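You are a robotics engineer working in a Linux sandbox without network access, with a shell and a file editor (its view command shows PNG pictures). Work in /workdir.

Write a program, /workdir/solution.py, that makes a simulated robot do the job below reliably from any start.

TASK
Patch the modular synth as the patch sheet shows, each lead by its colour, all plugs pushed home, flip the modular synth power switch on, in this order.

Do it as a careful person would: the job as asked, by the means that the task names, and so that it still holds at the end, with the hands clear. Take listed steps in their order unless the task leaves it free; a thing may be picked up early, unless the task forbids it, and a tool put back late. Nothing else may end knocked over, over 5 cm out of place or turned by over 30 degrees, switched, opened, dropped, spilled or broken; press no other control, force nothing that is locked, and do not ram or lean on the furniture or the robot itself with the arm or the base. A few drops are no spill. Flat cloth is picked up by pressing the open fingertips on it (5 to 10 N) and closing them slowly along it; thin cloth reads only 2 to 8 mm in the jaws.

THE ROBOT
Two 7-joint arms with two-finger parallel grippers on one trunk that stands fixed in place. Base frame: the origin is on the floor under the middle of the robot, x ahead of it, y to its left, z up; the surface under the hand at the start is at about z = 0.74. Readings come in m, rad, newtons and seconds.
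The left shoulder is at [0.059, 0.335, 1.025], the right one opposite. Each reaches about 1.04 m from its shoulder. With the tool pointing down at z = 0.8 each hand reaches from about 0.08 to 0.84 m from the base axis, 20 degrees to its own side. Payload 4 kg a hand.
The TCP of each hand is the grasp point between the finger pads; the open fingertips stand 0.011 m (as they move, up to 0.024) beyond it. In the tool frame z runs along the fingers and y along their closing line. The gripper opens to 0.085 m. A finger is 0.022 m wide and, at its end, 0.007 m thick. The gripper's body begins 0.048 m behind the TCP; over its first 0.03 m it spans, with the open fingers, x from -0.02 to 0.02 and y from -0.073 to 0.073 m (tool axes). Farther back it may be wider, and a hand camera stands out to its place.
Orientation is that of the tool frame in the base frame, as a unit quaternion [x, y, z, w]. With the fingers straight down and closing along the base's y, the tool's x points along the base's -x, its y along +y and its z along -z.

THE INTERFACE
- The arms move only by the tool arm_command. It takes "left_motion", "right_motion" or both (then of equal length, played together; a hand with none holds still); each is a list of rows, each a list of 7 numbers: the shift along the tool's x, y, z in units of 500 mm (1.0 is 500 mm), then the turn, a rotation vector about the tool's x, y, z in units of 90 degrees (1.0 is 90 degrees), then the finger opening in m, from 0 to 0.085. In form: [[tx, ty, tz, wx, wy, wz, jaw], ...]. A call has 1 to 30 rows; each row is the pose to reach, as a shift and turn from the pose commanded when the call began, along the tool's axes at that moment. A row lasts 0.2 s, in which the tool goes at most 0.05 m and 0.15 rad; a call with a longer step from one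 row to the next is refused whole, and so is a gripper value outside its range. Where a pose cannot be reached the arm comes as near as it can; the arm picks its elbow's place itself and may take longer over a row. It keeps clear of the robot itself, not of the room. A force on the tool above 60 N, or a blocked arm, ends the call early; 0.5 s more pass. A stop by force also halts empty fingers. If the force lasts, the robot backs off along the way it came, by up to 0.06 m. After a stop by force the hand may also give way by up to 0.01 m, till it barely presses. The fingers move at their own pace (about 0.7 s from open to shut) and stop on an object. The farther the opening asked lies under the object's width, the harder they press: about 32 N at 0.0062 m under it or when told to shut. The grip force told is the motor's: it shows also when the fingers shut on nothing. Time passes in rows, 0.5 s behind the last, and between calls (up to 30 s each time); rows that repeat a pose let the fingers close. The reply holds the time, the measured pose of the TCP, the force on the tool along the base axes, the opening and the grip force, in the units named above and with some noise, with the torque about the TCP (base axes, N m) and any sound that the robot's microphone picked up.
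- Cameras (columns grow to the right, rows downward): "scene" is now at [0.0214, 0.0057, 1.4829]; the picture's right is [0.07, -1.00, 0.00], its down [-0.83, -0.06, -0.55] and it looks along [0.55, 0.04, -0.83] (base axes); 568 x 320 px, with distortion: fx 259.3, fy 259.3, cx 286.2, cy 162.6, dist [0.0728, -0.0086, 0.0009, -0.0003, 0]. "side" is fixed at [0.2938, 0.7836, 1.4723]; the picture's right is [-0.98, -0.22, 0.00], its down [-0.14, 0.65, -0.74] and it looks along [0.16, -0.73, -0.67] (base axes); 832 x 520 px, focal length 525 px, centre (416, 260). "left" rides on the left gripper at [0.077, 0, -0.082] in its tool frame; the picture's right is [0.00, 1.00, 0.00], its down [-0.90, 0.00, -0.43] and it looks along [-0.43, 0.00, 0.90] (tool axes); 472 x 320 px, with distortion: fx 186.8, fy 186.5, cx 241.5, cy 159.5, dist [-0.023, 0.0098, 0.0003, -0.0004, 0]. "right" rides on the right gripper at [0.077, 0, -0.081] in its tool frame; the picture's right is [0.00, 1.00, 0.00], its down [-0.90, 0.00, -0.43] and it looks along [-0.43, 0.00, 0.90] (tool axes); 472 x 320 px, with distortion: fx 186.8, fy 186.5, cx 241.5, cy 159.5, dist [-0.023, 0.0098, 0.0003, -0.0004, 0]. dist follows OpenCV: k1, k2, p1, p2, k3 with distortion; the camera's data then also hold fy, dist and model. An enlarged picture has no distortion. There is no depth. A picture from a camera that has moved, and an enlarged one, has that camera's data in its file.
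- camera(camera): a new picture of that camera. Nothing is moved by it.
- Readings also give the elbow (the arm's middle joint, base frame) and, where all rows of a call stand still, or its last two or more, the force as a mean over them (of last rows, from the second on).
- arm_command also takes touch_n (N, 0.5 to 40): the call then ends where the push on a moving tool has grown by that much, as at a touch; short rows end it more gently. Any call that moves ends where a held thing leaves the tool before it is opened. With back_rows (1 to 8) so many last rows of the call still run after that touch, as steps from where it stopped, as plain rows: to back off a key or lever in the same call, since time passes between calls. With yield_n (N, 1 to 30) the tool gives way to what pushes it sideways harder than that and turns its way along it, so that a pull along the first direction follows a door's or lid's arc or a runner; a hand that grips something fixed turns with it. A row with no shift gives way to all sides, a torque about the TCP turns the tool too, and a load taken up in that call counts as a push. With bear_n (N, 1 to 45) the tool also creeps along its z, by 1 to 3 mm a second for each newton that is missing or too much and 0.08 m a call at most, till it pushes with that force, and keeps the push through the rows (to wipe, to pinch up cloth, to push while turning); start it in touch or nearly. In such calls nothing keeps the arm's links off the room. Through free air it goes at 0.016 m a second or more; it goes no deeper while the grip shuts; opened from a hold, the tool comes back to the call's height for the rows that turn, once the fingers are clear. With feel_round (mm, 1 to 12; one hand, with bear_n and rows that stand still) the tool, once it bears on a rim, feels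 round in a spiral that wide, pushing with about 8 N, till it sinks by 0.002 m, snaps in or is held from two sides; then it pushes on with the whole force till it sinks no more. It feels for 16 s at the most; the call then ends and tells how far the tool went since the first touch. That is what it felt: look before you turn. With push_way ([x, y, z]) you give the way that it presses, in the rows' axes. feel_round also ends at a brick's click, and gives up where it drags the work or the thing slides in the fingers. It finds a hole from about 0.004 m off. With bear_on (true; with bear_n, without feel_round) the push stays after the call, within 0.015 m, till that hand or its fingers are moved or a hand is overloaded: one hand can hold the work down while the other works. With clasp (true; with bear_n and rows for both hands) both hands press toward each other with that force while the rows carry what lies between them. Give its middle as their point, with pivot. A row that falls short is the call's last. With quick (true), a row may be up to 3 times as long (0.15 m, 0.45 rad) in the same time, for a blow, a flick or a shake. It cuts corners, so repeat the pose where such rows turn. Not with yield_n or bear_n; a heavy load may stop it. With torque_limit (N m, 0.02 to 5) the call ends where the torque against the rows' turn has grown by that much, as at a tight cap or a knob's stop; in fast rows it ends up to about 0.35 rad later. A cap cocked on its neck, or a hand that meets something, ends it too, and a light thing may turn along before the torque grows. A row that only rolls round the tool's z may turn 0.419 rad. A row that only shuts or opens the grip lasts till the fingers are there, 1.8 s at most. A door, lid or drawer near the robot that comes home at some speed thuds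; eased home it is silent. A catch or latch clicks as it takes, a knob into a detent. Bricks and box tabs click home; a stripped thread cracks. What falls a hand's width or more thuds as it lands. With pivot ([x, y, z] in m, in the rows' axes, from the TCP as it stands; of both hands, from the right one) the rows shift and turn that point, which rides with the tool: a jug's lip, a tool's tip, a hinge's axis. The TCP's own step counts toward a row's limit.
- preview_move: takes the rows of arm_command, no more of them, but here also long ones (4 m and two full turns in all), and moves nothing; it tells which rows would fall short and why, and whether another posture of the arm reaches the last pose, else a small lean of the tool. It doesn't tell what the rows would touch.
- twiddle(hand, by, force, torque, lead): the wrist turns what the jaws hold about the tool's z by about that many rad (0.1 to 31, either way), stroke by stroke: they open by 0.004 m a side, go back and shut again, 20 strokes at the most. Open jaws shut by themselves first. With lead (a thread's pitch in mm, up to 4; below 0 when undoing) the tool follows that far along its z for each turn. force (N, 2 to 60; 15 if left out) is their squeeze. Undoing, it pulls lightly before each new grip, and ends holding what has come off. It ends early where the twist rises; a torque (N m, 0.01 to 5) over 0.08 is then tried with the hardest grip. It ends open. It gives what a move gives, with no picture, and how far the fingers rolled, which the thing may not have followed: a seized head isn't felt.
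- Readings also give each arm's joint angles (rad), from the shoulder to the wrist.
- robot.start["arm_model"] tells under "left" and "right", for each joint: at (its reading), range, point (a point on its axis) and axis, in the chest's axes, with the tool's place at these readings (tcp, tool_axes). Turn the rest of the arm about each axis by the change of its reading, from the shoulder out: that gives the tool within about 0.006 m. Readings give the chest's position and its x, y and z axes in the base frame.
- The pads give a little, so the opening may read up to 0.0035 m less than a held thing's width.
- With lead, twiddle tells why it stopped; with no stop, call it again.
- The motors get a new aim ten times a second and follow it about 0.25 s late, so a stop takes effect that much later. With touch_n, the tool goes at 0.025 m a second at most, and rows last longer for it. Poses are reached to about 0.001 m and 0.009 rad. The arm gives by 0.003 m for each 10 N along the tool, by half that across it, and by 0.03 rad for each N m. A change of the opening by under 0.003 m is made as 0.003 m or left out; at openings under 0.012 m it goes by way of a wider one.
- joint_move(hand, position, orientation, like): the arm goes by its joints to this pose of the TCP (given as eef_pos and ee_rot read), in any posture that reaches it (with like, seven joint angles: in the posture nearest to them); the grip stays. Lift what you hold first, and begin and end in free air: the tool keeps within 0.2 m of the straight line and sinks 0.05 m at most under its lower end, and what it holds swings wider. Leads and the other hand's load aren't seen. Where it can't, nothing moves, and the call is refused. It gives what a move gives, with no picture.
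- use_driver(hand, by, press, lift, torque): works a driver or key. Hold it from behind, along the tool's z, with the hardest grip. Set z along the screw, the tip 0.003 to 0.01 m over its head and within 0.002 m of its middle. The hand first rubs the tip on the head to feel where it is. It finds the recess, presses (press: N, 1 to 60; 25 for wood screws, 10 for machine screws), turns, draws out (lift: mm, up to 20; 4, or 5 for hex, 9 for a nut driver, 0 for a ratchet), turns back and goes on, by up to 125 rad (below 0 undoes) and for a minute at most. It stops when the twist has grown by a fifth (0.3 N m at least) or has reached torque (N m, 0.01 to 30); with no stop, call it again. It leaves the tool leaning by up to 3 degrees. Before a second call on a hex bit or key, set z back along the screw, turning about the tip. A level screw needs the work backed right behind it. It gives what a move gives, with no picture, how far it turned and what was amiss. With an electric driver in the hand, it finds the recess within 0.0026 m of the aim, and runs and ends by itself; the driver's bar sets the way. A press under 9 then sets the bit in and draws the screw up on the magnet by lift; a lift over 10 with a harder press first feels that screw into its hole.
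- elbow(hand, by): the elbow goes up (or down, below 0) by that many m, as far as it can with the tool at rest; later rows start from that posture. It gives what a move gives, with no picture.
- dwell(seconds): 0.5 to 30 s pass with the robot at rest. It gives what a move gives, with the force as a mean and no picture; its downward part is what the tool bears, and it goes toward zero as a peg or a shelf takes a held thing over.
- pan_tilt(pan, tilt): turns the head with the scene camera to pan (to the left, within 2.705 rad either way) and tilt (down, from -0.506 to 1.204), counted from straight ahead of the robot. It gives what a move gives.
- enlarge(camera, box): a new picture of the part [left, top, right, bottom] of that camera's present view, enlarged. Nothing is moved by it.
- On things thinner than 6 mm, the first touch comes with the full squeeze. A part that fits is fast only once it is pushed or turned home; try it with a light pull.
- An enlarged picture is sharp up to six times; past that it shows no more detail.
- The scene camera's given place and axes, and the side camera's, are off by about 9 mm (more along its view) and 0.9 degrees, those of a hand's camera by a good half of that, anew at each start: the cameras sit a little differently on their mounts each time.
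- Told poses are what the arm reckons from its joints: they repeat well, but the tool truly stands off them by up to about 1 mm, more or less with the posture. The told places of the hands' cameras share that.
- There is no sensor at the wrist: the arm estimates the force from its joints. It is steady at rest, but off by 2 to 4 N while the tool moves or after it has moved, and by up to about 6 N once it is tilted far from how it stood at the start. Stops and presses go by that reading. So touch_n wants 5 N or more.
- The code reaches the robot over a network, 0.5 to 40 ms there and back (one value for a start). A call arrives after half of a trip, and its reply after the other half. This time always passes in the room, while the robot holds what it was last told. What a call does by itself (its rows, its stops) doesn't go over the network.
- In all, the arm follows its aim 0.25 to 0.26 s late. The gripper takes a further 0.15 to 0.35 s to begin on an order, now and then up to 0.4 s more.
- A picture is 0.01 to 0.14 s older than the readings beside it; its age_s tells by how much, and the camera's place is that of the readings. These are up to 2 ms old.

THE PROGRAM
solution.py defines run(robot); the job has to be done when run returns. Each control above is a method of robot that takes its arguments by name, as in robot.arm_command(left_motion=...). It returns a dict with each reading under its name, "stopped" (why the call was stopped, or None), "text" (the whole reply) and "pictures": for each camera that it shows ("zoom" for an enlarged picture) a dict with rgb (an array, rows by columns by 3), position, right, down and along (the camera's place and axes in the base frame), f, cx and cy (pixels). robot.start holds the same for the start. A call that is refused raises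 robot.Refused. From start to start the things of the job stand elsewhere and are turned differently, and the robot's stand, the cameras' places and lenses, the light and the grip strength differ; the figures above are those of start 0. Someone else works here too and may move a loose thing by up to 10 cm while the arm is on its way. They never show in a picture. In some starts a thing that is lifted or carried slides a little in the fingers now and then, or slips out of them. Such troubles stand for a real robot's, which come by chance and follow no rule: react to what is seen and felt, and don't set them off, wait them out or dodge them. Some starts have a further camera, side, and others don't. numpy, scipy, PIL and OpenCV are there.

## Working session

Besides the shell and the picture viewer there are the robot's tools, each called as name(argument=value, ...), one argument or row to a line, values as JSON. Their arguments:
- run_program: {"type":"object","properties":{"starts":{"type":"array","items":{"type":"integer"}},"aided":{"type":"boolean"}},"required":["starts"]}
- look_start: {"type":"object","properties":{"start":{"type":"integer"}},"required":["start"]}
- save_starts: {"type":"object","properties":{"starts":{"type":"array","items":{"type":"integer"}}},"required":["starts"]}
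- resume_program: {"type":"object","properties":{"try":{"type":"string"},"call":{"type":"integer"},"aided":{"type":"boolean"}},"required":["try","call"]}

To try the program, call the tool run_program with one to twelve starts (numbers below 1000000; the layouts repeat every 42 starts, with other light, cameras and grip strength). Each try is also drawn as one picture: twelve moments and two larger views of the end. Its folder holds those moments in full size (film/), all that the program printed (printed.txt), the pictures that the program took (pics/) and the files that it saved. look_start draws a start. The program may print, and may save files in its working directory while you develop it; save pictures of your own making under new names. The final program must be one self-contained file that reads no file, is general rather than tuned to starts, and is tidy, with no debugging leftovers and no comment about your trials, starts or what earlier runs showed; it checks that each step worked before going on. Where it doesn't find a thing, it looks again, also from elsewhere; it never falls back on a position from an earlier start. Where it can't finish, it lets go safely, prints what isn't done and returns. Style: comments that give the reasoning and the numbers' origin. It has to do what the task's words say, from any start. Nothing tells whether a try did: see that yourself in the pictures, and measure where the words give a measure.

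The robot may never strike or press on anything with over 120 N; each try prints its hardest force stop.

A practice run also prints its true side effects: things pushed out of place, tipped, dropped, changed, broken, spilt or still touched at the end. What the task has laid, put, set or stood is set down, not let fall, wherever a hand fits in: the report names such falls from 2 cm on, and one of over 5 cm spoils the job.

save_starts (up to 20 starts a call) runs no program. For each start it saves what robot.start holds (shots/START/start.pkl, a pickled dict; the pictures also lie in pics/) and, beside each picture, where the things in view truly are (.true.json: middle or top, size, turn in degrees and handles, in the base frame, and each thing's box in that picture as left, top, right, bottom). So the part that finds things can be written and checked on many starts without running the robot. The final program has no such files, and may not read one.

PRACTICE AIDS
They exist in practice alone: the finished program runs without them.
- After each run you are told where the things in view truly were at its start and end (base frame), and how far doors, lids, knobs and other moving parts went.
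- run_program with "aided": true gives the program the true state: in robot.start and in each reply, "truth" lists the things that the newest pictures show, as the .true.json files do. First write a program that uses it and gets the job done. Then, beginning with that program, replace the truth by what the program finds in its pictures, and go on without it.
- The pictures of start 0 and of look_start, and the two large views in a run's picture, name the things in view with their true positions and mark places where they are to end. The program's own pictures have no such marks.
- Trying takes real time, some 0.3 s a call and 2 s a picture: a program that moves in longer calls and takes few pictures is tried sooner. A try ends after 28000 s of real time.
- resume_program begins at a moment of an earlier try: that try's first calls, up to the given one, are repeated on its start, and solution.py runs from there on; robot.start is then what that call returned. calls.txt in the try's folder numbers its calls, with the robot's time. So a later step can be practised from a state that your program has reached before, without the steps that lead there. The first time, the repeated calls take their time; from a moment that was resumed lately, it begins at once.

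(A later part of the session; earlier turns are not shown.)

```bash
cd /workdir && cat src/85_snag.py src/75_grips.py; cat dev.py sg.py sp.py
```

```text
# ---------------------------------------------------------------- a lead under the sheet's stand

class Snag:
    """The sheet's stand may be set down on a lead, which is then pinched between its board and its base plate with
    10 to 20 N of friction, while the stand itself slides at 2 N and would be tipped over by lifting the lead.
    Pulled by one end, the cable only runs through that seam as through an eyelet. So the holder keeps the inner plug
    at the stand's corner and stops the board's edge with the same fingers, and the puller draws the outer plug away:
    the cable then works sideways along the seam and out at the corner."""

    def __init__(self, job):
        self.job, self.room = job, job.room
        self.lead = self.crossing = None
        foot, axes = self.room.sheet
        self.up, self.front = axes[1], unit(axes[2] * [1, 1, 0])
        for self.puller in job.hands.values():
            self.holder, self.out = self.puller.other, -self.puller.side * axes[0]
            self.corner = foot + SHEET[0] / 2 * self.out - 0.003 * UP       # at a lying cable's height
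            self.colours = self.find()
            if self.colours:
                break

    def find(self):
        """The colours that go in under the board's front and come out behind its corner. A thin cable's blurred
        edges pass for the neighbouring colour too; its plug will settle that."""
        behind = self.corner + np.linspace(0.012, 0.022, 6)[:, None, None] * self.out - np.arange(0.004, 0.07, 0.001)[:, None] * self.front
        before = self.corner + np.linspace(0.002, 0.007, 6)[:, None, None] * self.front - np.arange(0, 0.2, 0.001)[:, None] * self.out
        view = self.job.eyes.zoom("scene", np.concatenate([behind, before], 1).reshape(-1, 3))
        log("snag", {c: round(float(min(view.sample(spots, view.masks[c]).max(1).mean() for spots in (behind, before))), 2) for c in self.job.patch})
        colours = [colour for colour in self.job.patch
                   if all(view.sample(spots, view.masks[colour]).max(1).mean() > 0.6 for spots in (behind, before))]
        if colours:
            inside = np.max([view.sample(before, view.masks[colour]) for colour in colours], (0, 1))
            self.crossing = before[0, (inside > 0.8 * inside.max()).argmax()]
            log("crossing", colours, norm(self.crossing - self.corner))
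        return colours

    def plug_near(self, hand, near, way):
        """(plug, colour) of the plug that lies that way from the corner; near the board it may show only to the hand's camera."""
        for camera in ("scene", hand.name):
            if camera != "scene":
                hand.fly_to([self.job.eyes.facing(hand, near, attitude(-hand.side * np.radians(turn), np.radians(tilt)), 0.3)
                             for turn in (20, 0, 40) for tilt in (45, 60, 30)])
            found = [(score, plug, colour) for colour in self.colours
                     for score, _, plug in Sight(self.job, colour).on_table(camera, [self.room.panel.local(near)[:2]])
                     if way * (plug.foot - self.corner) @ self.out > 0 > way * (plug.foot - self.corner) @ self.front]
            if found:
                return max(found, key=lambda item: item[0])[1:]
        raise Trouble("a plug of the lead under the stand is not to be seen")

    def tail(self, plug):
        return norm(plug.at(-BODY) - self.crossing)

    def in_line(self, grip, way, length, turn=0.0, pitch=0.0, roll=0.0):
        """The pose that holds a plug just over the table, its cable leaving so far that way from the crossing."""
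        axis = np.cos(pitch) * (np.cos(turn) * way + np.sin(turn) * self.front) - np.sin(pitch) * UP
        plug = Plug(self.crossing + length * way + (0.014 + 0.03 * pitch) * UP + BODY * unit(axis), unit(axis))
        return pose_for(plug, grip, -np.cos(roll) * UP - np.sin(roll) * self.front)

    # -- planning

    def stops(self):
        """Options (cost, poses) for the holder's fingers to reach 16 mm past the board's edge. They come round it high and
        wide, where there is room, and end low: there they stand near the line of the pull and the stand does not swing round."""
        options = []
        for turn, tilt, side in itertools.product((15, 30, 45), (45, 55, 35, 65), (1, -1)):
            axes = attitude(np.arctan2(self.front[1], self.front[0]) + self.puller.side * np.radians(turn), -np.radians(tilt)) * [side, side, 1]
            pose = Pose(self.corner + 0.04 * self.up + 0.016 * self.out - (fingertip(0) - 0.016) * axes[:, 2], axes)
            wide = shifted(pose, 0.03 * self.up + 0.014 * self.out)
            poses = [shifted(wide, -0.04 * axes[:, 2]), wide, shifted(pose, 0.03 * self.up), pose]
            planned = self.holder.plan(poses[:2], alone_from=0, skip="sheet")
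            if planned and len(self.holder.chain.postures(pose)):
                options.append((turn / 6 + 0.3 * planned[0], poses))
        return options

    def anchors(self, inner):
        """Options (cost, poses, Hold, stop, pay-out) to take the inner plug to a stop, its cable leaving towards the front.
        Where the cable is too short for that, it is first drawn further through the seam."""
        options = []
        for (cost, come, hold), (more, stop) in itertools.product(self.lead.holds(self.holder, inner, True), self.stops()):
            plug = hold.grip.to_room(stop[-1])
            if plug.axis @ self.front > -0.3 or min(plug.at(PIN)[2], plug.at(-BODY - RELIEF)[2]) < self.room.table + 0.006:
                continue
            lifted = shifted(come[1], 0.015 * UP)
            inside = np.clip(self.tail(inner) - 0.1, 0, 0.1)
            half_way = Pose(self.crossing - inside * self.out + 0.045 * self.front + 0.05 * UP, stop[0].R)
            short = max(self.tail(hold.grip.to_room(pose)) for pose in [half_way] + stop) + 0.008 - self.tail(inner)
            for slant in (45, 30) if short > 0 else (0,):
                way = -np.cos(np.radians(slant)) * self.out + np.sin(np.radians(slant)) * self.front
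                # Drawn aslant, the cable also drifts inwards along the seam, by about a third of the way.
                pay = [self.in_line(hold.grip, way, self.tail(inner) + length, roll=0.3) for length in (-0.008, 1.3 * short)] if slant else []
                options.append((cost + more + (45 - slant) / 15, come + [lifted] + pay + [half_way] + stop[:2], hold, [half_way] + stop, pay))
        return options

    def pulls(self, outer, way, stop):
        """Options (cost, poses, Hold) to swing the outer plug into the way of the pull, and draw it till the cable is straight.
        A plug turned across the pull is held by the fingers' form, and does not slide out at 24 N as one in line does."""
        holder = hand_outline(np.array([pose.p for pose in stop]), np.array([pose.R for pose in stop]), 2 * PLUG_RADIUS)
        lengths = (self.tail(outer) - 0.003, norm(self.crossing - self.corner) + CABLE + 0.015)
        options = []
        for cost, come, hold in self.lead.holds(self.puller, outer, True, PICK_GRIPS + ((115, False), (115, True)), bare=0.002):
            for turn, pitch, roll in itertools.product((0.8, 0), (0, 0.3, 0.6, 0.9), (0, 0.3, 0.6)):
                poses = [self.in_line(hold.grip, way, length, turn, pitch, roll) for length in lengths]
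                middles, radii = hand_outline(poses[0].p[None], poses[0].R[None], 2 * PLUG_RADIUS)
                room = apart(*holder, middles[0], radii).min()
                if room > -0.002 and all(len(self.puller.chain.postures(pose)) for pose in poses):
                    options.append((cost - 3 * turn + 4 * pitch + 2 * roll + 200 * max(0, 0.025 - room),
                                    come + [shifted(come[1], 0.012 * UP)] + poses, hold))
        return options

    # -- doing it

    def haul(self, hand, way, far_enough):
        """In steps of 12 mm and with 27 N at most, then take the load off. Tells whether it got far enough."""
        unloaded = hand.force
        for _ in range(35):
            moved = hand.nudge(0.012 * way, step=0.004, rest=2)
            done = far_enough()
            log("pull", round((unloaded - hand.force) @ way, 1), hand.gap, hand.other.force, done)
            if done or not moved or (unloaded - hand.force) @ way > 27:
                break
        hand.nudge(-0.0015 * max((unloaded - hand.force) @ way, 0) * way)      # the two arms give 1.5 mm a newton
        return done

    def pay_out(self, poses):
        """The puller pinches the board by its edge, 20 mm deep, while the holder draws the cable through."""
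        hand, options = self.puller, []
        for tilt, side in itertools.product(np.radians((35, 50, 20)), (1, -1)):
            ahead = -np.cos(tilt) * self.out - np.sin(tilt) * self.up
            axes = frame(ahead, side * np.cross(self.room.sheet[1][2], ahead))
            pose = Pose(self.corner + 0.045 * self.up - 0.02 * self.out - fingertip(0) * ahead, axes)
            options.append((len(options) / 4, [shifted(pose, -0.1 * ahead), shifted(pose, -0.05 * ahead)], pose))
        self.holder.slide(poses[0], step=0.01)
        planned = hand.best_plan(options, skip="sheet")
        if not planned:
            raise Trouble("the stand cannot be held")
        _, postures, (_, come, pose) = planned
        hand.fly(postures[0])
        hand.grip(0.036)
        hand.slide(pose, step=0.015)
        hand.grip(0)
        log("pinch", hand.gap, hand.force, pose.R[:, 2])
        way = unit(poses[1].p - poses[0].p)
        done = EMPTY < hand.gap and self.haul(self.holder, way, lambda: (self.holder.pose.p - poses[1].p - hand.pose.p + pose.p) @ way > 0)
        hand.grip(0.036)
        hand.slide(come[0])
        if not done:
            raise Trouble("the cable does not come through under the stand")

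    def set_down(self, hand, plug):
        options = []
        for roll in (0, 0.3, -0.3):
            pose = pose_for(Plug(np.r_[plug.foot[:2], self.room.table + PLUG_RADIUS + 0.002], plug.axis), hand.held, turns(plug.axis, roll) @ -UP)
            options.append((abs(roll), [shifted(pose, 0.02 * UP), pose]))
        planned = hand.best_plan(options, 1, from_here=True, skip="sheet")
        if planned:
            hand.trace(planned[1])
        self.lead.let_go(hand)
        self.job.withdraw(hand)
        self.job.park(hand)

    def free(self):
        puller, holder = self.puller, self.holder
        self.room.berth = 0
        outer, colour = self.plug_near(puller, self.corner + 0.08 * self.out, 1)
        self.colours, self.lead = [colour], Lead(self.job, colour, self.job.patch[colour])
        inner = self.plug_near(holder, self.crossing - 0.13 * self.out + 0.04 * self.front, -1)[0]
        log("plugs", colour, self.tail(outer), self.tail(inner))
        way = unit(self.out - 0.15 * self.front)     # from the crossing through the stop, so as not to swing the stand
        anchors = self.anchors(inner)
        for _ in range(6):
            anchor = holder.best_plan(anchors, alone_from=0, skip="sheet")
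            pull = anchor and puller.best_plan(self.pulls(outer, way, anchor[2][3]), alone_from=0)
            if pull or not anchor:
                break
            anchors = [option for option in anchors if option[3][-1] is not anchor[2][3][-1]]
        if not pull:
            raise Trouble("the lead under the stand cannot be reached")
        _, _, hold, stop, pay = anchor[2]
        log("anchor", anchor[0], *hold[2:], stop[-1].R[:, 2], hold.grip.to_room(stop[-1]), len(pay))
        log("draw", pull[0], *pull[2][2][2:], pull[2][1][3].R[:, 2], pull[2][2].grip.to_room(pull[2][1][3]).axis)
        self.job.park(puller)
        self.lead.take(anchor[1][0], hold)
        holder.nudge(0.015 * UP)
        if pay:
            checkpoint(self.job, "pay")  #DEV
            self.pay_out(pay)
            self.job.eyes.zoom("scene", lattice(self.corner, (0.1, 0.2, 0.02), 0.02))  #DEV
        self.lead.take(pull[1][0], pull[2][2])
        puller.nudge(0.012 * UP)
        puller.slide(pull[2][1][3], step=0.01)
        planned = holder.plan(stop[:3], from_here=True, skip="sheet", alone_from=0)
        if not planned:
            raise Trouble("the stand cannot be stopped")
        holder.trace(planned[1])
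        for pose in stop[3:]:
            holder.correct(pose)
        checkpoint(self.job, "held")  #DEV
        self.job.eyes.zoom("scene", lattice(self.corner, (0.1, 0.2, 0.02), 0.02))  #DEV

        def straight():
            ends = [hand.held.to_room(hand.pose).at(-BODY) for hand in (puller, holder)]
            log("span", norm(ends[0] - ends[1]))
            return norm(ends[0] - ends[1]) > CABLE - 0.003

        freed = self.haul(puller, way, straight)
        self.job.eyes.zoom("scene", lattice(self.corner, (0.1, 0.2, 0.02), 0.02))  #DEV
        puller.nudge(-0.08 * way)
        for pose in stop[3:0:-1]:
            holder.slide(pose, step=0.015)
        # A lead that is still caught must stay within the cable's reach of the corner.
        self.set_down(puller, Plug(self.corner + 0.14 * self.out + (0.04 if freed else -0.03) * self.front, way))
        holder.slide(stop[0], step=0.015)
        self.set_down(holder, inner if freed else Plug(self.corner + 0.035 * self.front + BODY * inner.axis, inner.axis))
        self.job.eyes.zoom("scene", lattice(self.corner, (0.1, 0.2, 0.02), 0.02))  #DEV
# ---------------------------------------------------------------- grips

PAD = 0.011                     # half a finger's width
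GRIP_ANGLE = np.radians(40)     # between tool and plug: with less the palm meets the cable, with more the camera the panel
JAW_NARROW = 0.022              # leaves 5 mm each side of a plug, and room for its neighbours
EMPTY = 0.0012                  # the opening reads less than this only on nothing; the 4 mm cable reads 2.5 mm


def grip_of(angle, depth, flipped=False, bare=0.008):
    """A plug in tool axes, at that angle to the fingers, its pin on the camera's side unless flipped. The pads
    reach past its axis by depth and leave so much of the body bare, to stay off the panel when it is home."""
    side, tip = -1 if flipped else 1, fingertip(2 * PLUG_RADIUS)
    sin, cos = np.sin(angle), np.cos(angle)
    axis, ahead = np.array([side * sin, 0, cos]), np.array([-side * cos, 0, sin])
    return Plug((tip * cos + PAD * sin + bare) * axis + (tip * sin + PAD * abs(cos) - depth) * ahead, axis)


# For a plug that hangs or stands free: deeper would hide its outline from the other hand's camera.
FREE_GRIP = grip_of(GRIP_ANGLE, 0.009)
# The pads' lowest corners close round the cable's sleeve just behind the body and push on its shoulder.
SHOULDER_GRIP = grip_of(GRIP_ANGLE, 2 * PAD * np.cos(GRIP_ANGLE), bare=BODY + 0.001)


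def pose_for(plug, grip, ahead, skew=0.0):
    """The tool's pose in which the grip is that plug, with the fingers coming at it along ahead.
    With skew they stand turned about that way, and will swing a loose plug into line as they close."""
    if skew:
        axis = rotation(skew * ahead) @ plug.axis
        plug = Plug(plug.at(-0.02) + 0.02 * axis, axis)     # the pads' corner comes 20 mm behind the foot
    axes = frame(plug.axis, ahead) @ frame(grip.axis, UP).T
    return Pose(plug.foot - axes @ grip.foot, axes)


def hand_room(room, poses, gap, skip=None):
    """Least room round the hand alone at each of the poses."""
    return room.clearance(*hand_outline(np.array([p.p for p in poses]), np.array([p.R for p in poses]), gap), skip=skip)


def in_turns(hands, courses):
    """Shares two hands' courses out in turns, so that they keep apart and the lead between them stays slack.
    Gives [(hand, postures)] with the fewest turns, or None."""
    (middles_a, radii_a), (middles_b, radii_b) = (arm_outline(h.chain, q, h.gap) for h, q in zip(hands, courses))
    room = np.array([apart(middles_b, radii_b, middles, radii_a) for middles in middles_a])
    ends = []
    for hand, q in zip(hands, courses):
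        p, rot = hand.chain.forward(q)[:2]
        ends.append(p + rot @ hand.held.at(-BODY))
    span = ends[0][:, None] - ends[1]
    # A level span needs 70 mm of the cable for its two bends, a hanging one has only one bend.
    slack = np.maximum(CABLE - 0.07 + 0.15 * abs(span[..., 2]), norm(span[0, 0]) + 0.002) - norm(span)
    fine = (room > min(0.012, room[0, 0] - 0.002)) & (slack > 0)
    ways, queue = {(0, 0): []}, [(0, 0)]
    for here in queue:
        for k in (0, 1):
            there = list(here)
            while there[k] + 1 < fine.shape[k]:
                there[k] += 1
                if not fine[tuple(there)]:
                    break
                if tuple(there) not in ways:
                    ways[tuple(there)] = ways[here] + [(hands[k], courses[k][here[k]:there[k] + 1])]
                    queue.append(tuple(there))
    return ways.get((fine.shape[0] - 1, fine.shape[1] - 1))


import glob,json,pickle,sys,os,time
for _f in sorted(glob.glob('/workdir/src/[0-9]*.py')): exec(compile(open(_f).read(),_f,'exec'))
from cam import lp
np.set_printoptions(precision=4,suppress=True,linewidth=150)
def pics(run): return sorted(glob.glob(f'/workdir/runs/{run}/pics/*.png'))
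def load(run):
    """all views of a run as (name, View); zooms get the camera of the nearest wide view"""
    out=[];last={}
    for f in pics(run):
        n=os.path.basename(f)[:-4]; cam=n.split('_')[1]; p=lp(f)
        if cam=='zoom':
            cam=p.get('camera') or min(last,key=lambda c:np.linalg.norm(np.array(last[c])-p['position']))
        else: last[cam]=p['position']
        out.append((n,View(p,cam,np.zeros(6))))
    return out
def draw(view,pts,col=(0,255,0),img=None,sc=1,r=1):
    img=cv2.resize(view.rgb[...,::-1],None,fx=sc,fy=sc,interpolation=cv2.INTER_CUBIC) if img is None else img
    for p in np.reshape(view.project(pts),(-1,2)):
        if np.all(np.abs(p)<5000): cv2.circle(img,tuple(np.round(((p+.5)*sc-.5)*16).astype(int).tolist()),r*16,col,-1,cv2.LINE_AA,4)
    return img
def tile(ims,cols,out):
    H=max(i.shape[0] for i in ims);W=max(i.shape[1] for i in ims); rows=(len(ims)+cols-1)//cols
    o=np.zeros((rows*H,cols*W,3),np.uint8)
    for k,i in enumerate(ims): o[k//cols*H:k//cols*H+i.shape[0],k%cols*W:k%cols*W+i.shape[1]]=i
    cv2.imwrite(out,o)
def chains(s=0):
    st=pickle.load(open(f'/workdir/shots/{s}/start.pkl','rb'))
    return {n:Chain(st['arm_model'][n],np.array(st['chest position']),np.array(st['chest axes'])) for n in('left','right')}
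def state(run,call=9999):
    f=[f for f in sorted(glob.glob(f'/workdir/runs/{run}/state*.pkl')) if int(os.path.basename(f)[5:9])<=call][-1]
    return pickle.load(open(f,'rb'))
def calls_of(run):
    """call number -> picture file, for camera/enlarge calls"""
    C=[l.split() for l in open(f'/workdir/runs/{run}/calls.txt') if l.split() and l.split()[0].isdigit()]
    C=[int(c[0]) for c in C if c[3] in('camera','enlarge')]
    F=[f for f in pics(run) if not os.path.basename(f).startswith('000_')]
    F.sort(key=lambda f:int(os.path.basename(f).split('_')[0]))
    return dict(zip(C,F)) if len(C)==len(F) else print('mismatch',len(C),len(F))
def vat(run,call,cam):
    st=state(run,call); return View(lp(calls_of(run)[call]),cam,st['mounts'][cam],st['whites'][cam])
def withmask(v,c): return np.hstack([v.rgb[...,::-1],cv2.cvtColor((v.masks[c]*255).astype(np.uint8),cv2.COLOR_GRAY2BGR)])
log=lambda *a: (lambda o: None)(print(f"[{LOG[0]:.0f}s c0 f0]",*[round(float(t),4) if isinstance(t,(float,np.floating)) else t for t in a]))

import functools
calls_of=functools.lru_cache(None)(calls_of)
CAM={'s':'scene','l':'left','r':'right'}
def vv(run,spec):
    return vat(run,int(spec[:-1]),CAM[spec[-1]])
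import sys,re
# sg.py RUN : condensed snag log
out=''
for l in open(f'runs/{sys.argv[1]}/log.txt').read().split('\n'):
    w=l.split()
    if len(w)<4: continue
    k=w[3]; rest=l.split(']',1)[1].strip()
    if k=='pull': out+=f' {w[4]}'+('!' if 'True' in l else '')
    elif k=='span': out+=f' s{float(w[4])*1e3:.0f}:'
    elif k in('crossing','plugs','TROUBLE','sheet','gap','pinch','STOPPED','anchor','draw') or k=='=====': out+=f'\n{w[1]} '+re.sub(r'\s+',' ',re.sub(r'Plug\(.*?\)\)','',rest))[:110]
print(sys.argv[1]+out)
from dev import *
# sp.py RUNNO starts : the three zooms round each main pull (before, after, set down)
ims=[]
for s in sys.argv[2:]:
    run=f'{sys.argv[1]}_start{s}'; C=calls_of(run); L=open(f'runs/{run}/log.txt').read().split('\n')
    c=int([l for l in L if '] span' in l][0].split()[1][1:])
    Z=[max(k for k in C if k<c)]+[k for k in sorted(C) if k>c][:2]
    for k in Z: ims.append(cv2.resize(cv2.imread(C[k]),(560,315),interpolation=cv2.INTER_AREA))
tile(ims,3,'v/a.png')
```

```bash
cd /workdir && cat src/80_lead.py
```

```text
# ---------------------------------------------------------------- one lead

HOVER = PIN + 0.016     # height of a plug's foot over the jack before it is lined up; its grip may be 12 mm out
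HANG = 0.4              # of the held plug over the panel, so that the other one dangles above the plugged leads
PICK_GRIPS = ((40, False), (65, False), (90, False), (90, True), (65, True))    # degrees to the plug, flipped
Hold = namedtuple("Hold", "hand plug grip ahead skew jaw")


class Lead:
    """Brings one lead into its two jacks. One hand lifts it by a plug, the other catches the plug that then
    dangles, and each plugs its end in: a plug let go over the panel would land where no hand can take it."""

    def __init__(self, job, colour, jacks):
        self.job, self.eyes, self.room, self.colour = job, job.eyes, job.room, colour
        self.jacks = dict(zip(job.hands.values(), sorted(jacks)))   # the left hand serves the left jack
        self.sight = Sight(job, colour)
        self.mounts = self.eyes.mounts

    def heading(self, hand, degrees):
        """A level direction, so many degrees from straight onto the panel, coming from the hand's own side."""
        return level(self.room.panel.yaw - hand.side * np.radians(degrees))

    def jack(self, hand):
        return self.room.panel.jack(self.jacks[hand])

    def close_on(self, hand, grip):
        """The body is 11 mm across its flats and 12 mm across its corners; more means another lead's cable too."""
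        hand.grip(0)
        log("gap", hand.gap, hand.read("finger_force"))
        if not 0.0095 < hand.gap < 0.0135:
            raise Trouble("the fingers missed the plug")
        hand.held = grip

    # -- taking it up

    def hang_poses(self, hand, grip, degrees, start, farthest=0.6):
        """Up from start till the lead hangs free, then across to over its jacks, as far as the arms reach at that
        height. The tool leans 30 degrees, so the cable leaves the plug towards the other hand and hangs there."""
        ahead, lean = self.heading(hand, degrees), np.arccos(grip.axis[2]) - np.radians(30)
        over = np.mean([self.jack(each) for each in self.jacks], 0) - 0.06 * ahead
        poses = []
        for (x, y, _), limit in ((start, farthest), (over, 0.53)):
            foot = np.array([np.clip(x, 0.36, limit), np.clip(y, -0.45, 0.45), self.room.panel.origin[2] + HANG])
            plug = Plug(foot, -np.cos(lean) * UP - np.sin(lean) * ahead)
            poses.append(pose_for(plug, grip, np.cos(lean) * ahead - np.sin(lean) * UP))
        return poses

    def hangs(self, hand, grip, start, and_insert):
        """Options (cost, poses) to hold the lead up; with and_insert they go on to the jack."""
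        onward = self.insertions(hand, grip)[:2] if and_insert else [(0, [])]
        return [(cost + abs(degrees - 55) / 30 + 8 * (0.67 - farthest), self.hang_poses(hand, grip, degrees, start, farthest) + poses)
                for degrees in (55, 75, 35, 15) for farthest in (0.67, 0.6, 0.53) if farthest == 0.67 or farthest < start[0]
                for cost, poses, *_ in onward]

    def holds(self, hand, plug, awkward, grips=PICK_GRIPS, bare=0.008):
        """Options (cost, poses, Hold) to get the fingers round a loose plug. Next to the case only the steeper grips fit.
        Awkward holds stand askew, which reaches further, or come at a raised plug from the side."""
        raised = plug.at(-BODY / 2)[2] > self.room.table + 0.009
        down = frame(plug.axis, -UP)[:, 0]
        ways = [(0, down, 0)]
        if awkward:
            ways += [(2 + 5 * abs(skew), down, skew) for skew in (-0.55, -0.3, 0.3, 0.55)]
            ways += [(abs(roll), turns(plug.axis, roll) @ down, 0) for roll in np.radians(np.r_[-150:0:30, 30:181:30]) if raised]
            ways += [(6, turns(plug.axis, roll) @ down, 0) for roll in (-0.3, 0.3) if not raised]
        options = []
        for (degrees, flipped), (cost, ahead, skew) in itertools.product(grips, ways):
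            grip, jaw = grip_of(np.radians(degrees), PLUG_RADIUS - 0.001, flipped, bare), JAW_NARROW + 0.022 * abs(skew)
            pose = pose_for(plug, grip, ahead, skew)
            room = hand_room(self.room, [shifted(pose, 0.005 * raised * UP)], jaw)[0]       # fingertips may touch the panel
            come = [shifted(pose, -0.09 * ahead), shifted(pose, 0.005 * raised * UP)]
            if room > 0.002 and pose.R[2, 2] < -0.3 and hand.plan(come, alone_from=0):
                cost += flipped + 100 * max(0, 0.012 - room) + 4 * max(0, -hand.side * plug.foot[1])
                options.append((cost, come, Hold(hand, plug, grip, ahead, skew, jaw)))
        return options

    def pick_options(self, hand, plug, crowding, awkward):
        """The grip that also inserts is best; the others come at the price of a second catch."""
        return [(cost + 25 * crowding + more + 5 * (not and_insert), come + [shifted(come[1], 0.06 * UP)] + onward, hold)
                for cost, come, hold in self.holds(hand, plug, awkward)
                for and_insert in {bool(self.insertions(hand, hold.grip)), False}
                for more, onward in self.hangs(hand, hold.grip, plug.foot, and_insert)]

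    def choose_pick(self):
        """(first posture, Hold). Awkward ways are looked into only where the plain ones come dear or have failed."""
        found = self.sight.find_loose()
        for awkward in (self.job.troubles > 1, True):
            plans = [hand.best_plan([option for crowding, plug in found for option in self.pick_options(hand, plug, crowding, awkward)],
                                    alone_from=0) for hand in self.jacks]
            cost, postures, option = min(filter(None, plans), key=lambda plan: plan[0], default=(np.inf, None, None))
            if awkward or cost < 15:
                break
        if not option:
            raise Trouble("no hand can get at the lead")
        log("pick", option[2].hand.name, cost, *option[2][1:])
        return postures[0], option[2]

    def take(self, posture, hold):
        """From the posture over the plug, down onto it by the hand's own camera, till the fingertips touch."""
        hand, plug, grip, ahead, skew, jaw = hold
        hand.grip(jaw)
        hand.fly(posture)
        for height in (0.03, 0.012):
            plug = self.sight.look_again(hand, plug)
            pose = pose_for(plug, grip, ahead, skew)
            hand.slide(shifted(pose, -height * ahead))
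        for touch in (5, 8):        # the force reading of a moving arm may feign the lighter touch
            hand.slide(shifted(pose, 0.005 * ahead), touch_n=touch)
            if (pose.p - hand.pose.p) @ ahead < 0.001:
                break
        log("touch", hand.pose.p - pose.p, bool(self.job.reading["stopped"]), hand.force)
        hand.nudge(-0.0015 * ahead)     # closing, the fingertips move forward by about 1 mm
        self.close_on(hand, grip)

    def pick(self):
        posture, hold = self.choose_pick()
        self.job.park(hold.hand.other)
        if self.colour in Snag(self.job).colours:
            self.job.troubles += 2
            self.job.free_leads()
            raise Trouble("the lead was caught under the sheet's stand")
        self.take(posture, hold)
        hold.hand.nudge(0.06 * UP, step=0.015)

    def hang(self, hand):
        start = hand.held.to_room(hand.pose).foot
        rise = [shifted(hand.pose, 0.1 * UP)] if abs(self.room.panel.local(start)[1]) < 0.1 and start[2] < self.room.table + 0.15 else []
        for and_insert in (True, False):
            planned = hand.best_plan([(cost, rise + poses) for cost, poses in self.hangs(hand, hand.held, start, and_insert)],
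                                     2, from_here=True, alone_from=len(rise) + 3)
            if planned:
                return hand.trace(planned[1][:steps_through([hand.pose] + planned[2][1])[1][len(rise) + 2] + 1])
        raise Trouble("the lead cannot be held up")

    def catch(self, hand):
        holder = hand.other
        self.job.call("dwell", seconds=3.5)     # the swing dies in about 5 s
        self.sight.check_grip(holder)
        near = holder.held.to_room(holder.pose).at(-BODY) + 0.055 * unit(holder.pose.R[:, 2] * [1, 1, 0]) - 0.26 * UP
        plug = self.sight.dangling(["scene", holder.name, hand.name], near, (0.09, 0.09, 0.06), 0.004)
        if not plug:
            raise Trouble("the dangling plug is not to be seen")
        log("dangles", plug.at(-BODY / 2) - near)
        # If the holder's own grip is no good for the jack, this hand will have to hold the lead up in its turn.
        onward = self.insertions(hand, FREE_GRIP)[:4] if self.can_insert(holder) else self.hangs(hand, FREE_GRIP, plug.foot, True)
        options = []
        for degrees, (cost, poses, *_) in itertools.product((75, 55, 95, 30), onward + [(10, [])]):
            ahead = self.heading(hand, degrees)
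            pose = pose_for(plug, FREE_GRIP, ahead)
            options.append((cost + abs(degrees - 75) / 30, [shifted(pose, -0.07 * pose.R[:, 2]), pose, *poses], ahead))
        planned = hand.best_plan(options, alone_from=2)
        if not planned:
            raise Trouble("the dangling plug cannot be reached")
        ahead = planned[2][2]
        log("catch", hand.name, planned[0], ahead)
        self.room.dangling = plug.at(PIN)
        try:
            hand.fly(planned[1][0])
        finally:
            self.room.dangling = None
        hand.grip(0.036)
        pose = pose_for(self.sight.settled(["scene", hand.name], plug), FREE_GRIP, ahead)
        hand.slide(shifted(pose, -0.04 * pose.R[:, 2]))
        hand.slide(pose, step=0.015)
        self.close_on(hand, FREE_GRIP)

    def let_dangle(self, hand):
        """The hands trade heights, and this one lets its plug go where it will hang, to catch it anew."""
        holder = hand.other
        start = holder.held.to_room(holder.pose).foot
        for and_insert in (True, False):
            for _, poses in self.job.ranked(self.hangs(holder, holder.held, start, and_insert))[:8]:
                if not holder.plan(poses, from_here=True, alone_from=0):
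                    continue
                rise = holder.plan(poses[:2], from_here=True, alone_from=0)[1]
                for aside, drop in ((0.1, 0.17), (0.14, 0.13), (0.16, 0.08)):
                    low = poses[1].p - aside * self.heading(hand, 90) + 0.03 * self.heading(hand, 0) - drop * UP
                    step_back = shifted(hand.pose, -0.06 * self.heading(hand, 90))
                    sink = hand.plan([step_back, Pose(low, hand.pose.R)], from_here=True, alone_from=0)
                    if sink and self.move_in_turns((holder, hand), (rise, sink[1])):
                        log("let dangle", hand.name, aside)
                        return self.let_go(hand, 0.05)
        raise Trouble("the hands cannot trade heights")

    def move_in_turns(self, hands, courses):
        turns = in_turns(hands, courses)
        for hand, postures in turns or []:
            hand.trace(postures)
        return bool(turns)

    def let_go(self, hand, jaw=JAW_NARROW):
        hand.held = None
        hand.grip(jaw)
        hand.nudge(-0.07 * hand.aim.R[:, 2], step=0.02)

    # -- bringing it to the jacks

    def stances(self, hand, grip, height):
        """(cost, pose, heading) with a plug so held at that height over the hand's jack, the clearest first."""
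        jack, stances = self.jacks[hand], []
        others = [self.room.panel.jack(other) for other in self.room.plugged if other != jack]
        for degrees in range(-30, 121, 15):
            ahead = self.heading(hand, degrees)
            pose = pose_for(Plug(self.jack(hand) + height * UP, -UP), grip, ahead)
            if hand_room(self.room, [pose], 2 * PLUG_RADIUS, jack)[0] < 0.002 or not len(hand.chain.postures(pose)):
                continue
            # A plugged lead stands up from its plug for some 90 mm before it bends over.
            middles, radii = hand_outline(pose.p[None], pose.R[None], JAW_NARROW)
            cables = [(post_distance(middles, other, 0.11, 0.003) - radii).min() for other in others]
            stances.append((abs(degrees - 60) / 45 + sum(60 * max(0, 0.025 - room) for room in cables), pose, ahead))
        return sorted(stances, key=lambda stance: stance[0])

    def insertions(self, hand, grip):
        """Options (cost, poses, heading) to bring the held plug down over its jack, and in till it stands by itself."""
        if not 15 < np.degrees(np.arctan2(grip.axis[0], grip.axis[2])) < 55:
            return []
        return [(cost, [shifted(pose, 0.14 * UP - 0.02 * ahead), shifted(pose, (HOVER - 0.006) * UP), pose], ahead)
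                for cost, pose, ahead in self.stances(hand, grip, 0.006)]

    def can_insert(self, hand):
        """Not if the plug has slid so far that the pads have only its pin or cable."""
        return hand.gap > 0.009 and bool(hand.best_plan(self.insertions(hand, hand.held), 1, from_here=True, alone_from=0))

    def watch_posts(self, hand, worker_ahead):
        """Options (cost, poses) for the hand to look across the other's work, low, from in front of the case."""
        panel = self.room.panel
        jack = self.jack(hand.other)
        target, u = jack + 0.02 * UP, panel.local(jack)[0]
        options = []
        for aside, v, w, degrees in itertools.product((0.1, 0.13, 0.16), (-0.105, -0.135), (0.09, 0.125), (90, 70)):
            ahead = self.heading(hand, degrees)
            pose = Pose(panel.place([u - hand.side * aside, v, w]), attitude(np.arctan2(ahead[1], ahead[0]), GRIP_ANGLE))
            lens = self.eyes.lens(hand.name, pose)
            sight, lines = unit((target - lens.p) * [1, 1, 0]), np.linspace(lens.p, target + [[-0.02], [0], [0.02]] * UP, 40, axis=1)[:, 8:]
            behind_plugs = sum(post_distance(lines[1], panel.jack(other), 0.06, 0.007).min() < 0.004 for other in self.room.plugged)
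            middles, radii = hand_outline(pose.p[None], pose.R[None], JAW_NARROW)
            behind_fingers = (apart(lines, np.zeros(32), middles[0], radii) < 0.005).sum()
            # Two lines of sight tell most at right angles; a little more to the plug's front, the worker's fingers hide less.
            cost = 3 * behind_plugs + 1.5 * behind_fingers + 4 * (sight @ worker_ahead + 0.35) ** 2 + 10 * norm(target - lens.p) + 10 * w
            if len(hand.chain.postures(pose)):
                options.append((cost, [shifted(pose, (0.19 - w) * UP), pose]))
        return options

    def bring_both(self):
        """One plug to over its jack, the other hand to where it can watch. Gives the first hand."""
        for hand in sorted(self.jacks, key=lambda hand: self.jacks[hand][1]):
            for cost, poses, ahead in self.job.ranked(self.insertions(hand, hand.held))[:5]:
                if not hand.plan(poses, from_here=True, alone_from=0):
                    continue
                course = hand.plan(poses[:2], from_here=True, alone_from=0)[1]
                for _, post in self.job.ranked(self.watch_posts(hand.other, ahead))[:12]:
                    watch = hand.other.plan(post, from_here=True, alone_from=0)
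                    if watch and self.move_in_turns((hand, hand.other), (course, watch[1])):
                        log("bring", hand.name, cost, ahead, self.room.panel.local(post[-1].p))
                        return hand
        raise Trouble("the hands cannot bring the lead to its jacks")

    def bring_second(self, hand):
        _, _, (_, poses, ahead) = hand.best_plan(self.insertions(hand, hand.held), from_here=True, alone_from=0)
        course = hand.plan(poses[:2], from_here=True, alone_from=0)[1]
        watcher, outlines = hand.other, arm_outline(hand.chain, course, hand.gap)

        def makes_way(post):
            middles, radii = hand_outline(post.p[None], post.R[None], JAW_NARROW)
            return apart(*outlines, middles[0], radii).min() > 0.012

        posts = [(cost, post[1:]) for cost, post in self.watch_posts(watcher, ahead) if makes_way(post[1])]
        watch = watcher.best_plan(posts, from_here=True)
        log("second", hand.name, ahead, watch and self.room.panel.local(watch[2][1][-1].p))
        if watch:
            watcher.trace(watch[1])
        if not watch or hand.room_round(course).min() < 0:
            self.job.withdraw(watcher)
            self.job.park(watcher)
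        hand.trace(course)

    # -- plugging it in

    def measure(self, hand):
        """Whether the hands' cameras show the held plug plainly, and that plug counted from its jack."""
        plain = self.sight.in_hand(hand, self.job.hands, self.mounts)
        plug = hand.held.to_room(hand.pose)
        return plain, Plug(plug.foot - self.jack(hand), plug.axis)

    def line_up(self, hand):
        """The pin upright and 5 mm over the jack. A jack takes a pin that is 1.8 mm off, and a last correction
        of under 3 mm comes true to well within that. If other views of the plug have not helped, feel has to do."""
        for turn in range(4):
            plain, plug = self.measure(hand)
            log("align", plain, plug.at(PIN) * 1e3, plug.axis)
            if not (plain or turn or self.job.troubles > 2):
                raise Trouble("the held plug is not plain to see")
            if not hand.correct(pose_for(Plug(self.jack(hand) + (PIN + 0.005) * UP, -UP), hand.held, hand.pose.R[:, 2])):
                hand.nudge(0.015 * UP)
                raise Trouble("the hand is hindered over the jack")
            if norm(plug.at(PIN)[:2]) + BODY * norm(plug.axis[:2]) < 0.003:
                return

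    def entered(self, hand):
        """The height of the plug's foot if its pin is 3 mm or more down the hole, not on the nut or tipped over; else None."""
        plug = self.measure(hand)[1]
        log("height", plug.foot * 1e3, plug.axis)
        return plug.foot[2] if plug.foot[2] < PIN - 0.003 and norm(plug.foot[:2]) < 0.004 and norm(plug.axis[:2]) < 0.14 else None

    def insert(self, hand):
        """The jack's spring is heard to snap behind the pin's tip when the plug is home."""
        jack, snaps = self.jacks[hand], self.job.heard["snap"]
        self.mounts = self.job.survey.register()
        self.line_up(hand)
        hand.nudge(-0.011 * UP, touch_n=7)      # the first 6 mm of the jack take about 3 N
        height = self.entered(hand)
        if height is None:
            hand.slide(hand.aim, rest=4, bear_n=12, feel_round=5, push_way=(-UP @ hand.aim.R).tolist())
            log("felt", self.job.reading["stopped"])
            height = self.entered(hand)
        home = self.job.heard["snap"] > snaps
        if height is None and not home:
            hand.nudge(0.02 * UP)
            raise Trouble("the pin does not find the jack")
        self.room.plugged[jack] = self.colour
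        # From about 21 N the plug slides in the pads, and the hand sinks further than it: keep that off the panel.
        spare = hand_room(self.room, [hand.pose], hand.gap, jack)[0] - 0.001
        if home or hand.drive(-UP, min(height + 0.004, spare), 26, "snap"):
            self.job.home.add(jack)
        self.let_go(hand)

    def reach_for(self, hand, grip, height):
        """The open fingers round the plug that stands in the hand's jack."""
        options = []
        for cost, pose, _ in self.stances(hand, grip, height):
            back = shifted(pose, -0.07 * pose.R[:, 2])
            options.append((cost + 2 * norm(turn_of(hand.pose.R.T @ pose.R)), [shifted(back, 0.11 * UP), back, pose]))
        planned = hand.best_plan([(cost, poses[1:]) for cost, poses in options if norm(poses[1].p - hand.pose.p) < 0.08],
                                 1, from_here=True, skip=self.jacks[hand])
        hand.grip(JAW_NARROW)
        if planned:
            hand.slide(planned[2][1][0])
        else:
            self.job.withdraw(hand)
            planned = hand.best_plan(options, skip=self.jacks[hand])
            if not planned:
                raise Trouble("the plug in the jack cannot be reached")
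            hand.fly(planned[1][0])
            hand.trace(planned[1][:steps_through(planned[2][1])[1][1] + 1])
        hand.slide(planned[2][1][-1], step=0.015)

    def height(self, hand):
        """Of the plug that stands in the hand's jack; None if it is not there."""
        views = self.eyes.zooms(Plug(self.jack(hand), -UP).surroundings(0.04))
        for view in views:
            view.remount(self.mounts[view.camera])
        heights = self.sight.standing(views, self.jacks[hand])
        return np.median(heights) if heights else None

    def press_home(self, hand):
        """Where friction alone would not carry the push, the pads bear on the plug's shoulder. No plug takes over 45 N."""
        jack = self.jacks[hand]
        if hand.held is not None:
            self.let_go(hand)
        height = self.height(hand)
        if height is None:
            del self.room.plugged[jack]
            return
        self.reach_for(hand, SHOULDER_GRIP, max(height, 0) + 0.002)     # a measured height may be 2 mm short
        hand.grip(0)
        log("shoulder", hand.gap)
        snapped = hand.gap > EMPTY and hand.drive(-UP, max(height, 0) + 0.009, 48, "snap")
        self.let_go(hand)
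        if not snapped:
            height = self.height(hand)
            if height is None or height > 0.002:
                raise Trouble("the plug does not go home")
        self.job.home.add(jack)

    def unplug(self, hand):
        """The other plug is lost or badly held: begin anew from this one, whose place is known."""
        jack = self.jacks[hand]
        self.reach_for(hand, FREE_GRIP, 0)
        self.close_on(hand, FREE_GRIP)
        if not hand.drive(UP, 0.012, 40, "pop"):
            self.let_go(hand)
            raise Trouble("the plug does not come out")
        self.job.pulled += 1
        self.job.home.remove(jack)
        del self.room.plugged[jack]
        hand.nudge(0.03 * UP, step=0.01)

    def lay_down(self):
        """Giving up: a lead that is in the air is laid along the front of the synth, not let fall."""
        holding = sorted((hand for hand in self.jacks if hand.held is not None), key=lambda hand: hand.pose.p[2])
        for hand in holding:
            if hand is holding[-1] and not any(jack in self.room.plugged for jack in self.jacks.values()):
                self.job.park(hand.other)
                options = []
                for aside, degrees in itertools.product((0.25, 0.15, 0.32), (90, 60, 120, -90)):
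                    foot = self.room.panel.place([0.05 - hand.side * aside, -0.14, 0.012 - PANEL_HEIGHT])
                    pose = pose_for(Plug(foot, -self.heading(hand, degrees)), hand.held, -UP)
                    options.append((len(options), [shifted(pose, 0.25 * UP), pose]))
                planned = hand.best_plan(options, 1, from_here=True)
                if planned:
                    hand.trace(planned[1])
            self.let_go(hand)
            self.job.withdraw(hand)

    # -- the whole

    def step(self):
        holding = [hand for hand in self.jacks if hand.held is not None]
        to_go = [hand for hand, jack in self.jacks.items() if jack not in self.room.plugged]
        proud = [hand for hand, jack in self.jacks.items() if hand not in to_go and jack not in self.job.home]
        if proud:
            self.press_home(proud[0])
        elif len(to_go) == 1:
            hand = to_go[0]
            if hand.held is None or not self.can_insert(hand):
                return self.unplug(hand.other)
            self.bring_second(hand)
            checkpoint(self.job, "insert2")  #DEV
            self.insert(hand)
        elif not holding:
            self.pick()
        elif len(holding) == 1:
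            self.hang(holding[0])
            checkpoint(self.job, "hung")  #DEV
            self.catch(holding[0].other)
        else:
            for hand in holding:
                self.sight.check_grip(hand)
                if not self.can_insert(hand):
                    return self.let_dangle(hand)
            self.job.survey.follow_synth()
            first = self.bring_both()
            checkpoint(self.job, "insert1")  #DEV
            self.insert(first)

    def patch(self):
        """Each step goes by what the hands hold and what is plugged, so after a trouble it just goes on from there."""
        self.job.troubles = 0
        for _ in range(40):     # a lead takes four steps if all goes well
            if self.job.home.issuperset(self.jacks.values()) or self.job.troubles > TRIES:
                break
            checkpoint(self.job, self.colour)  #DEV
            if not self.job.attempt(self.step):
                self.job.troubles += 1
                self.job.attempt(self.job.collect_hands)
        self.job.attempt(self.lay_down)
        for hand in self.jacks:
            if hand.held is not None:
                self.job.attempt(self.let_go, hand)
            self.job.attempt(self.job.withdraw, hand)
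```

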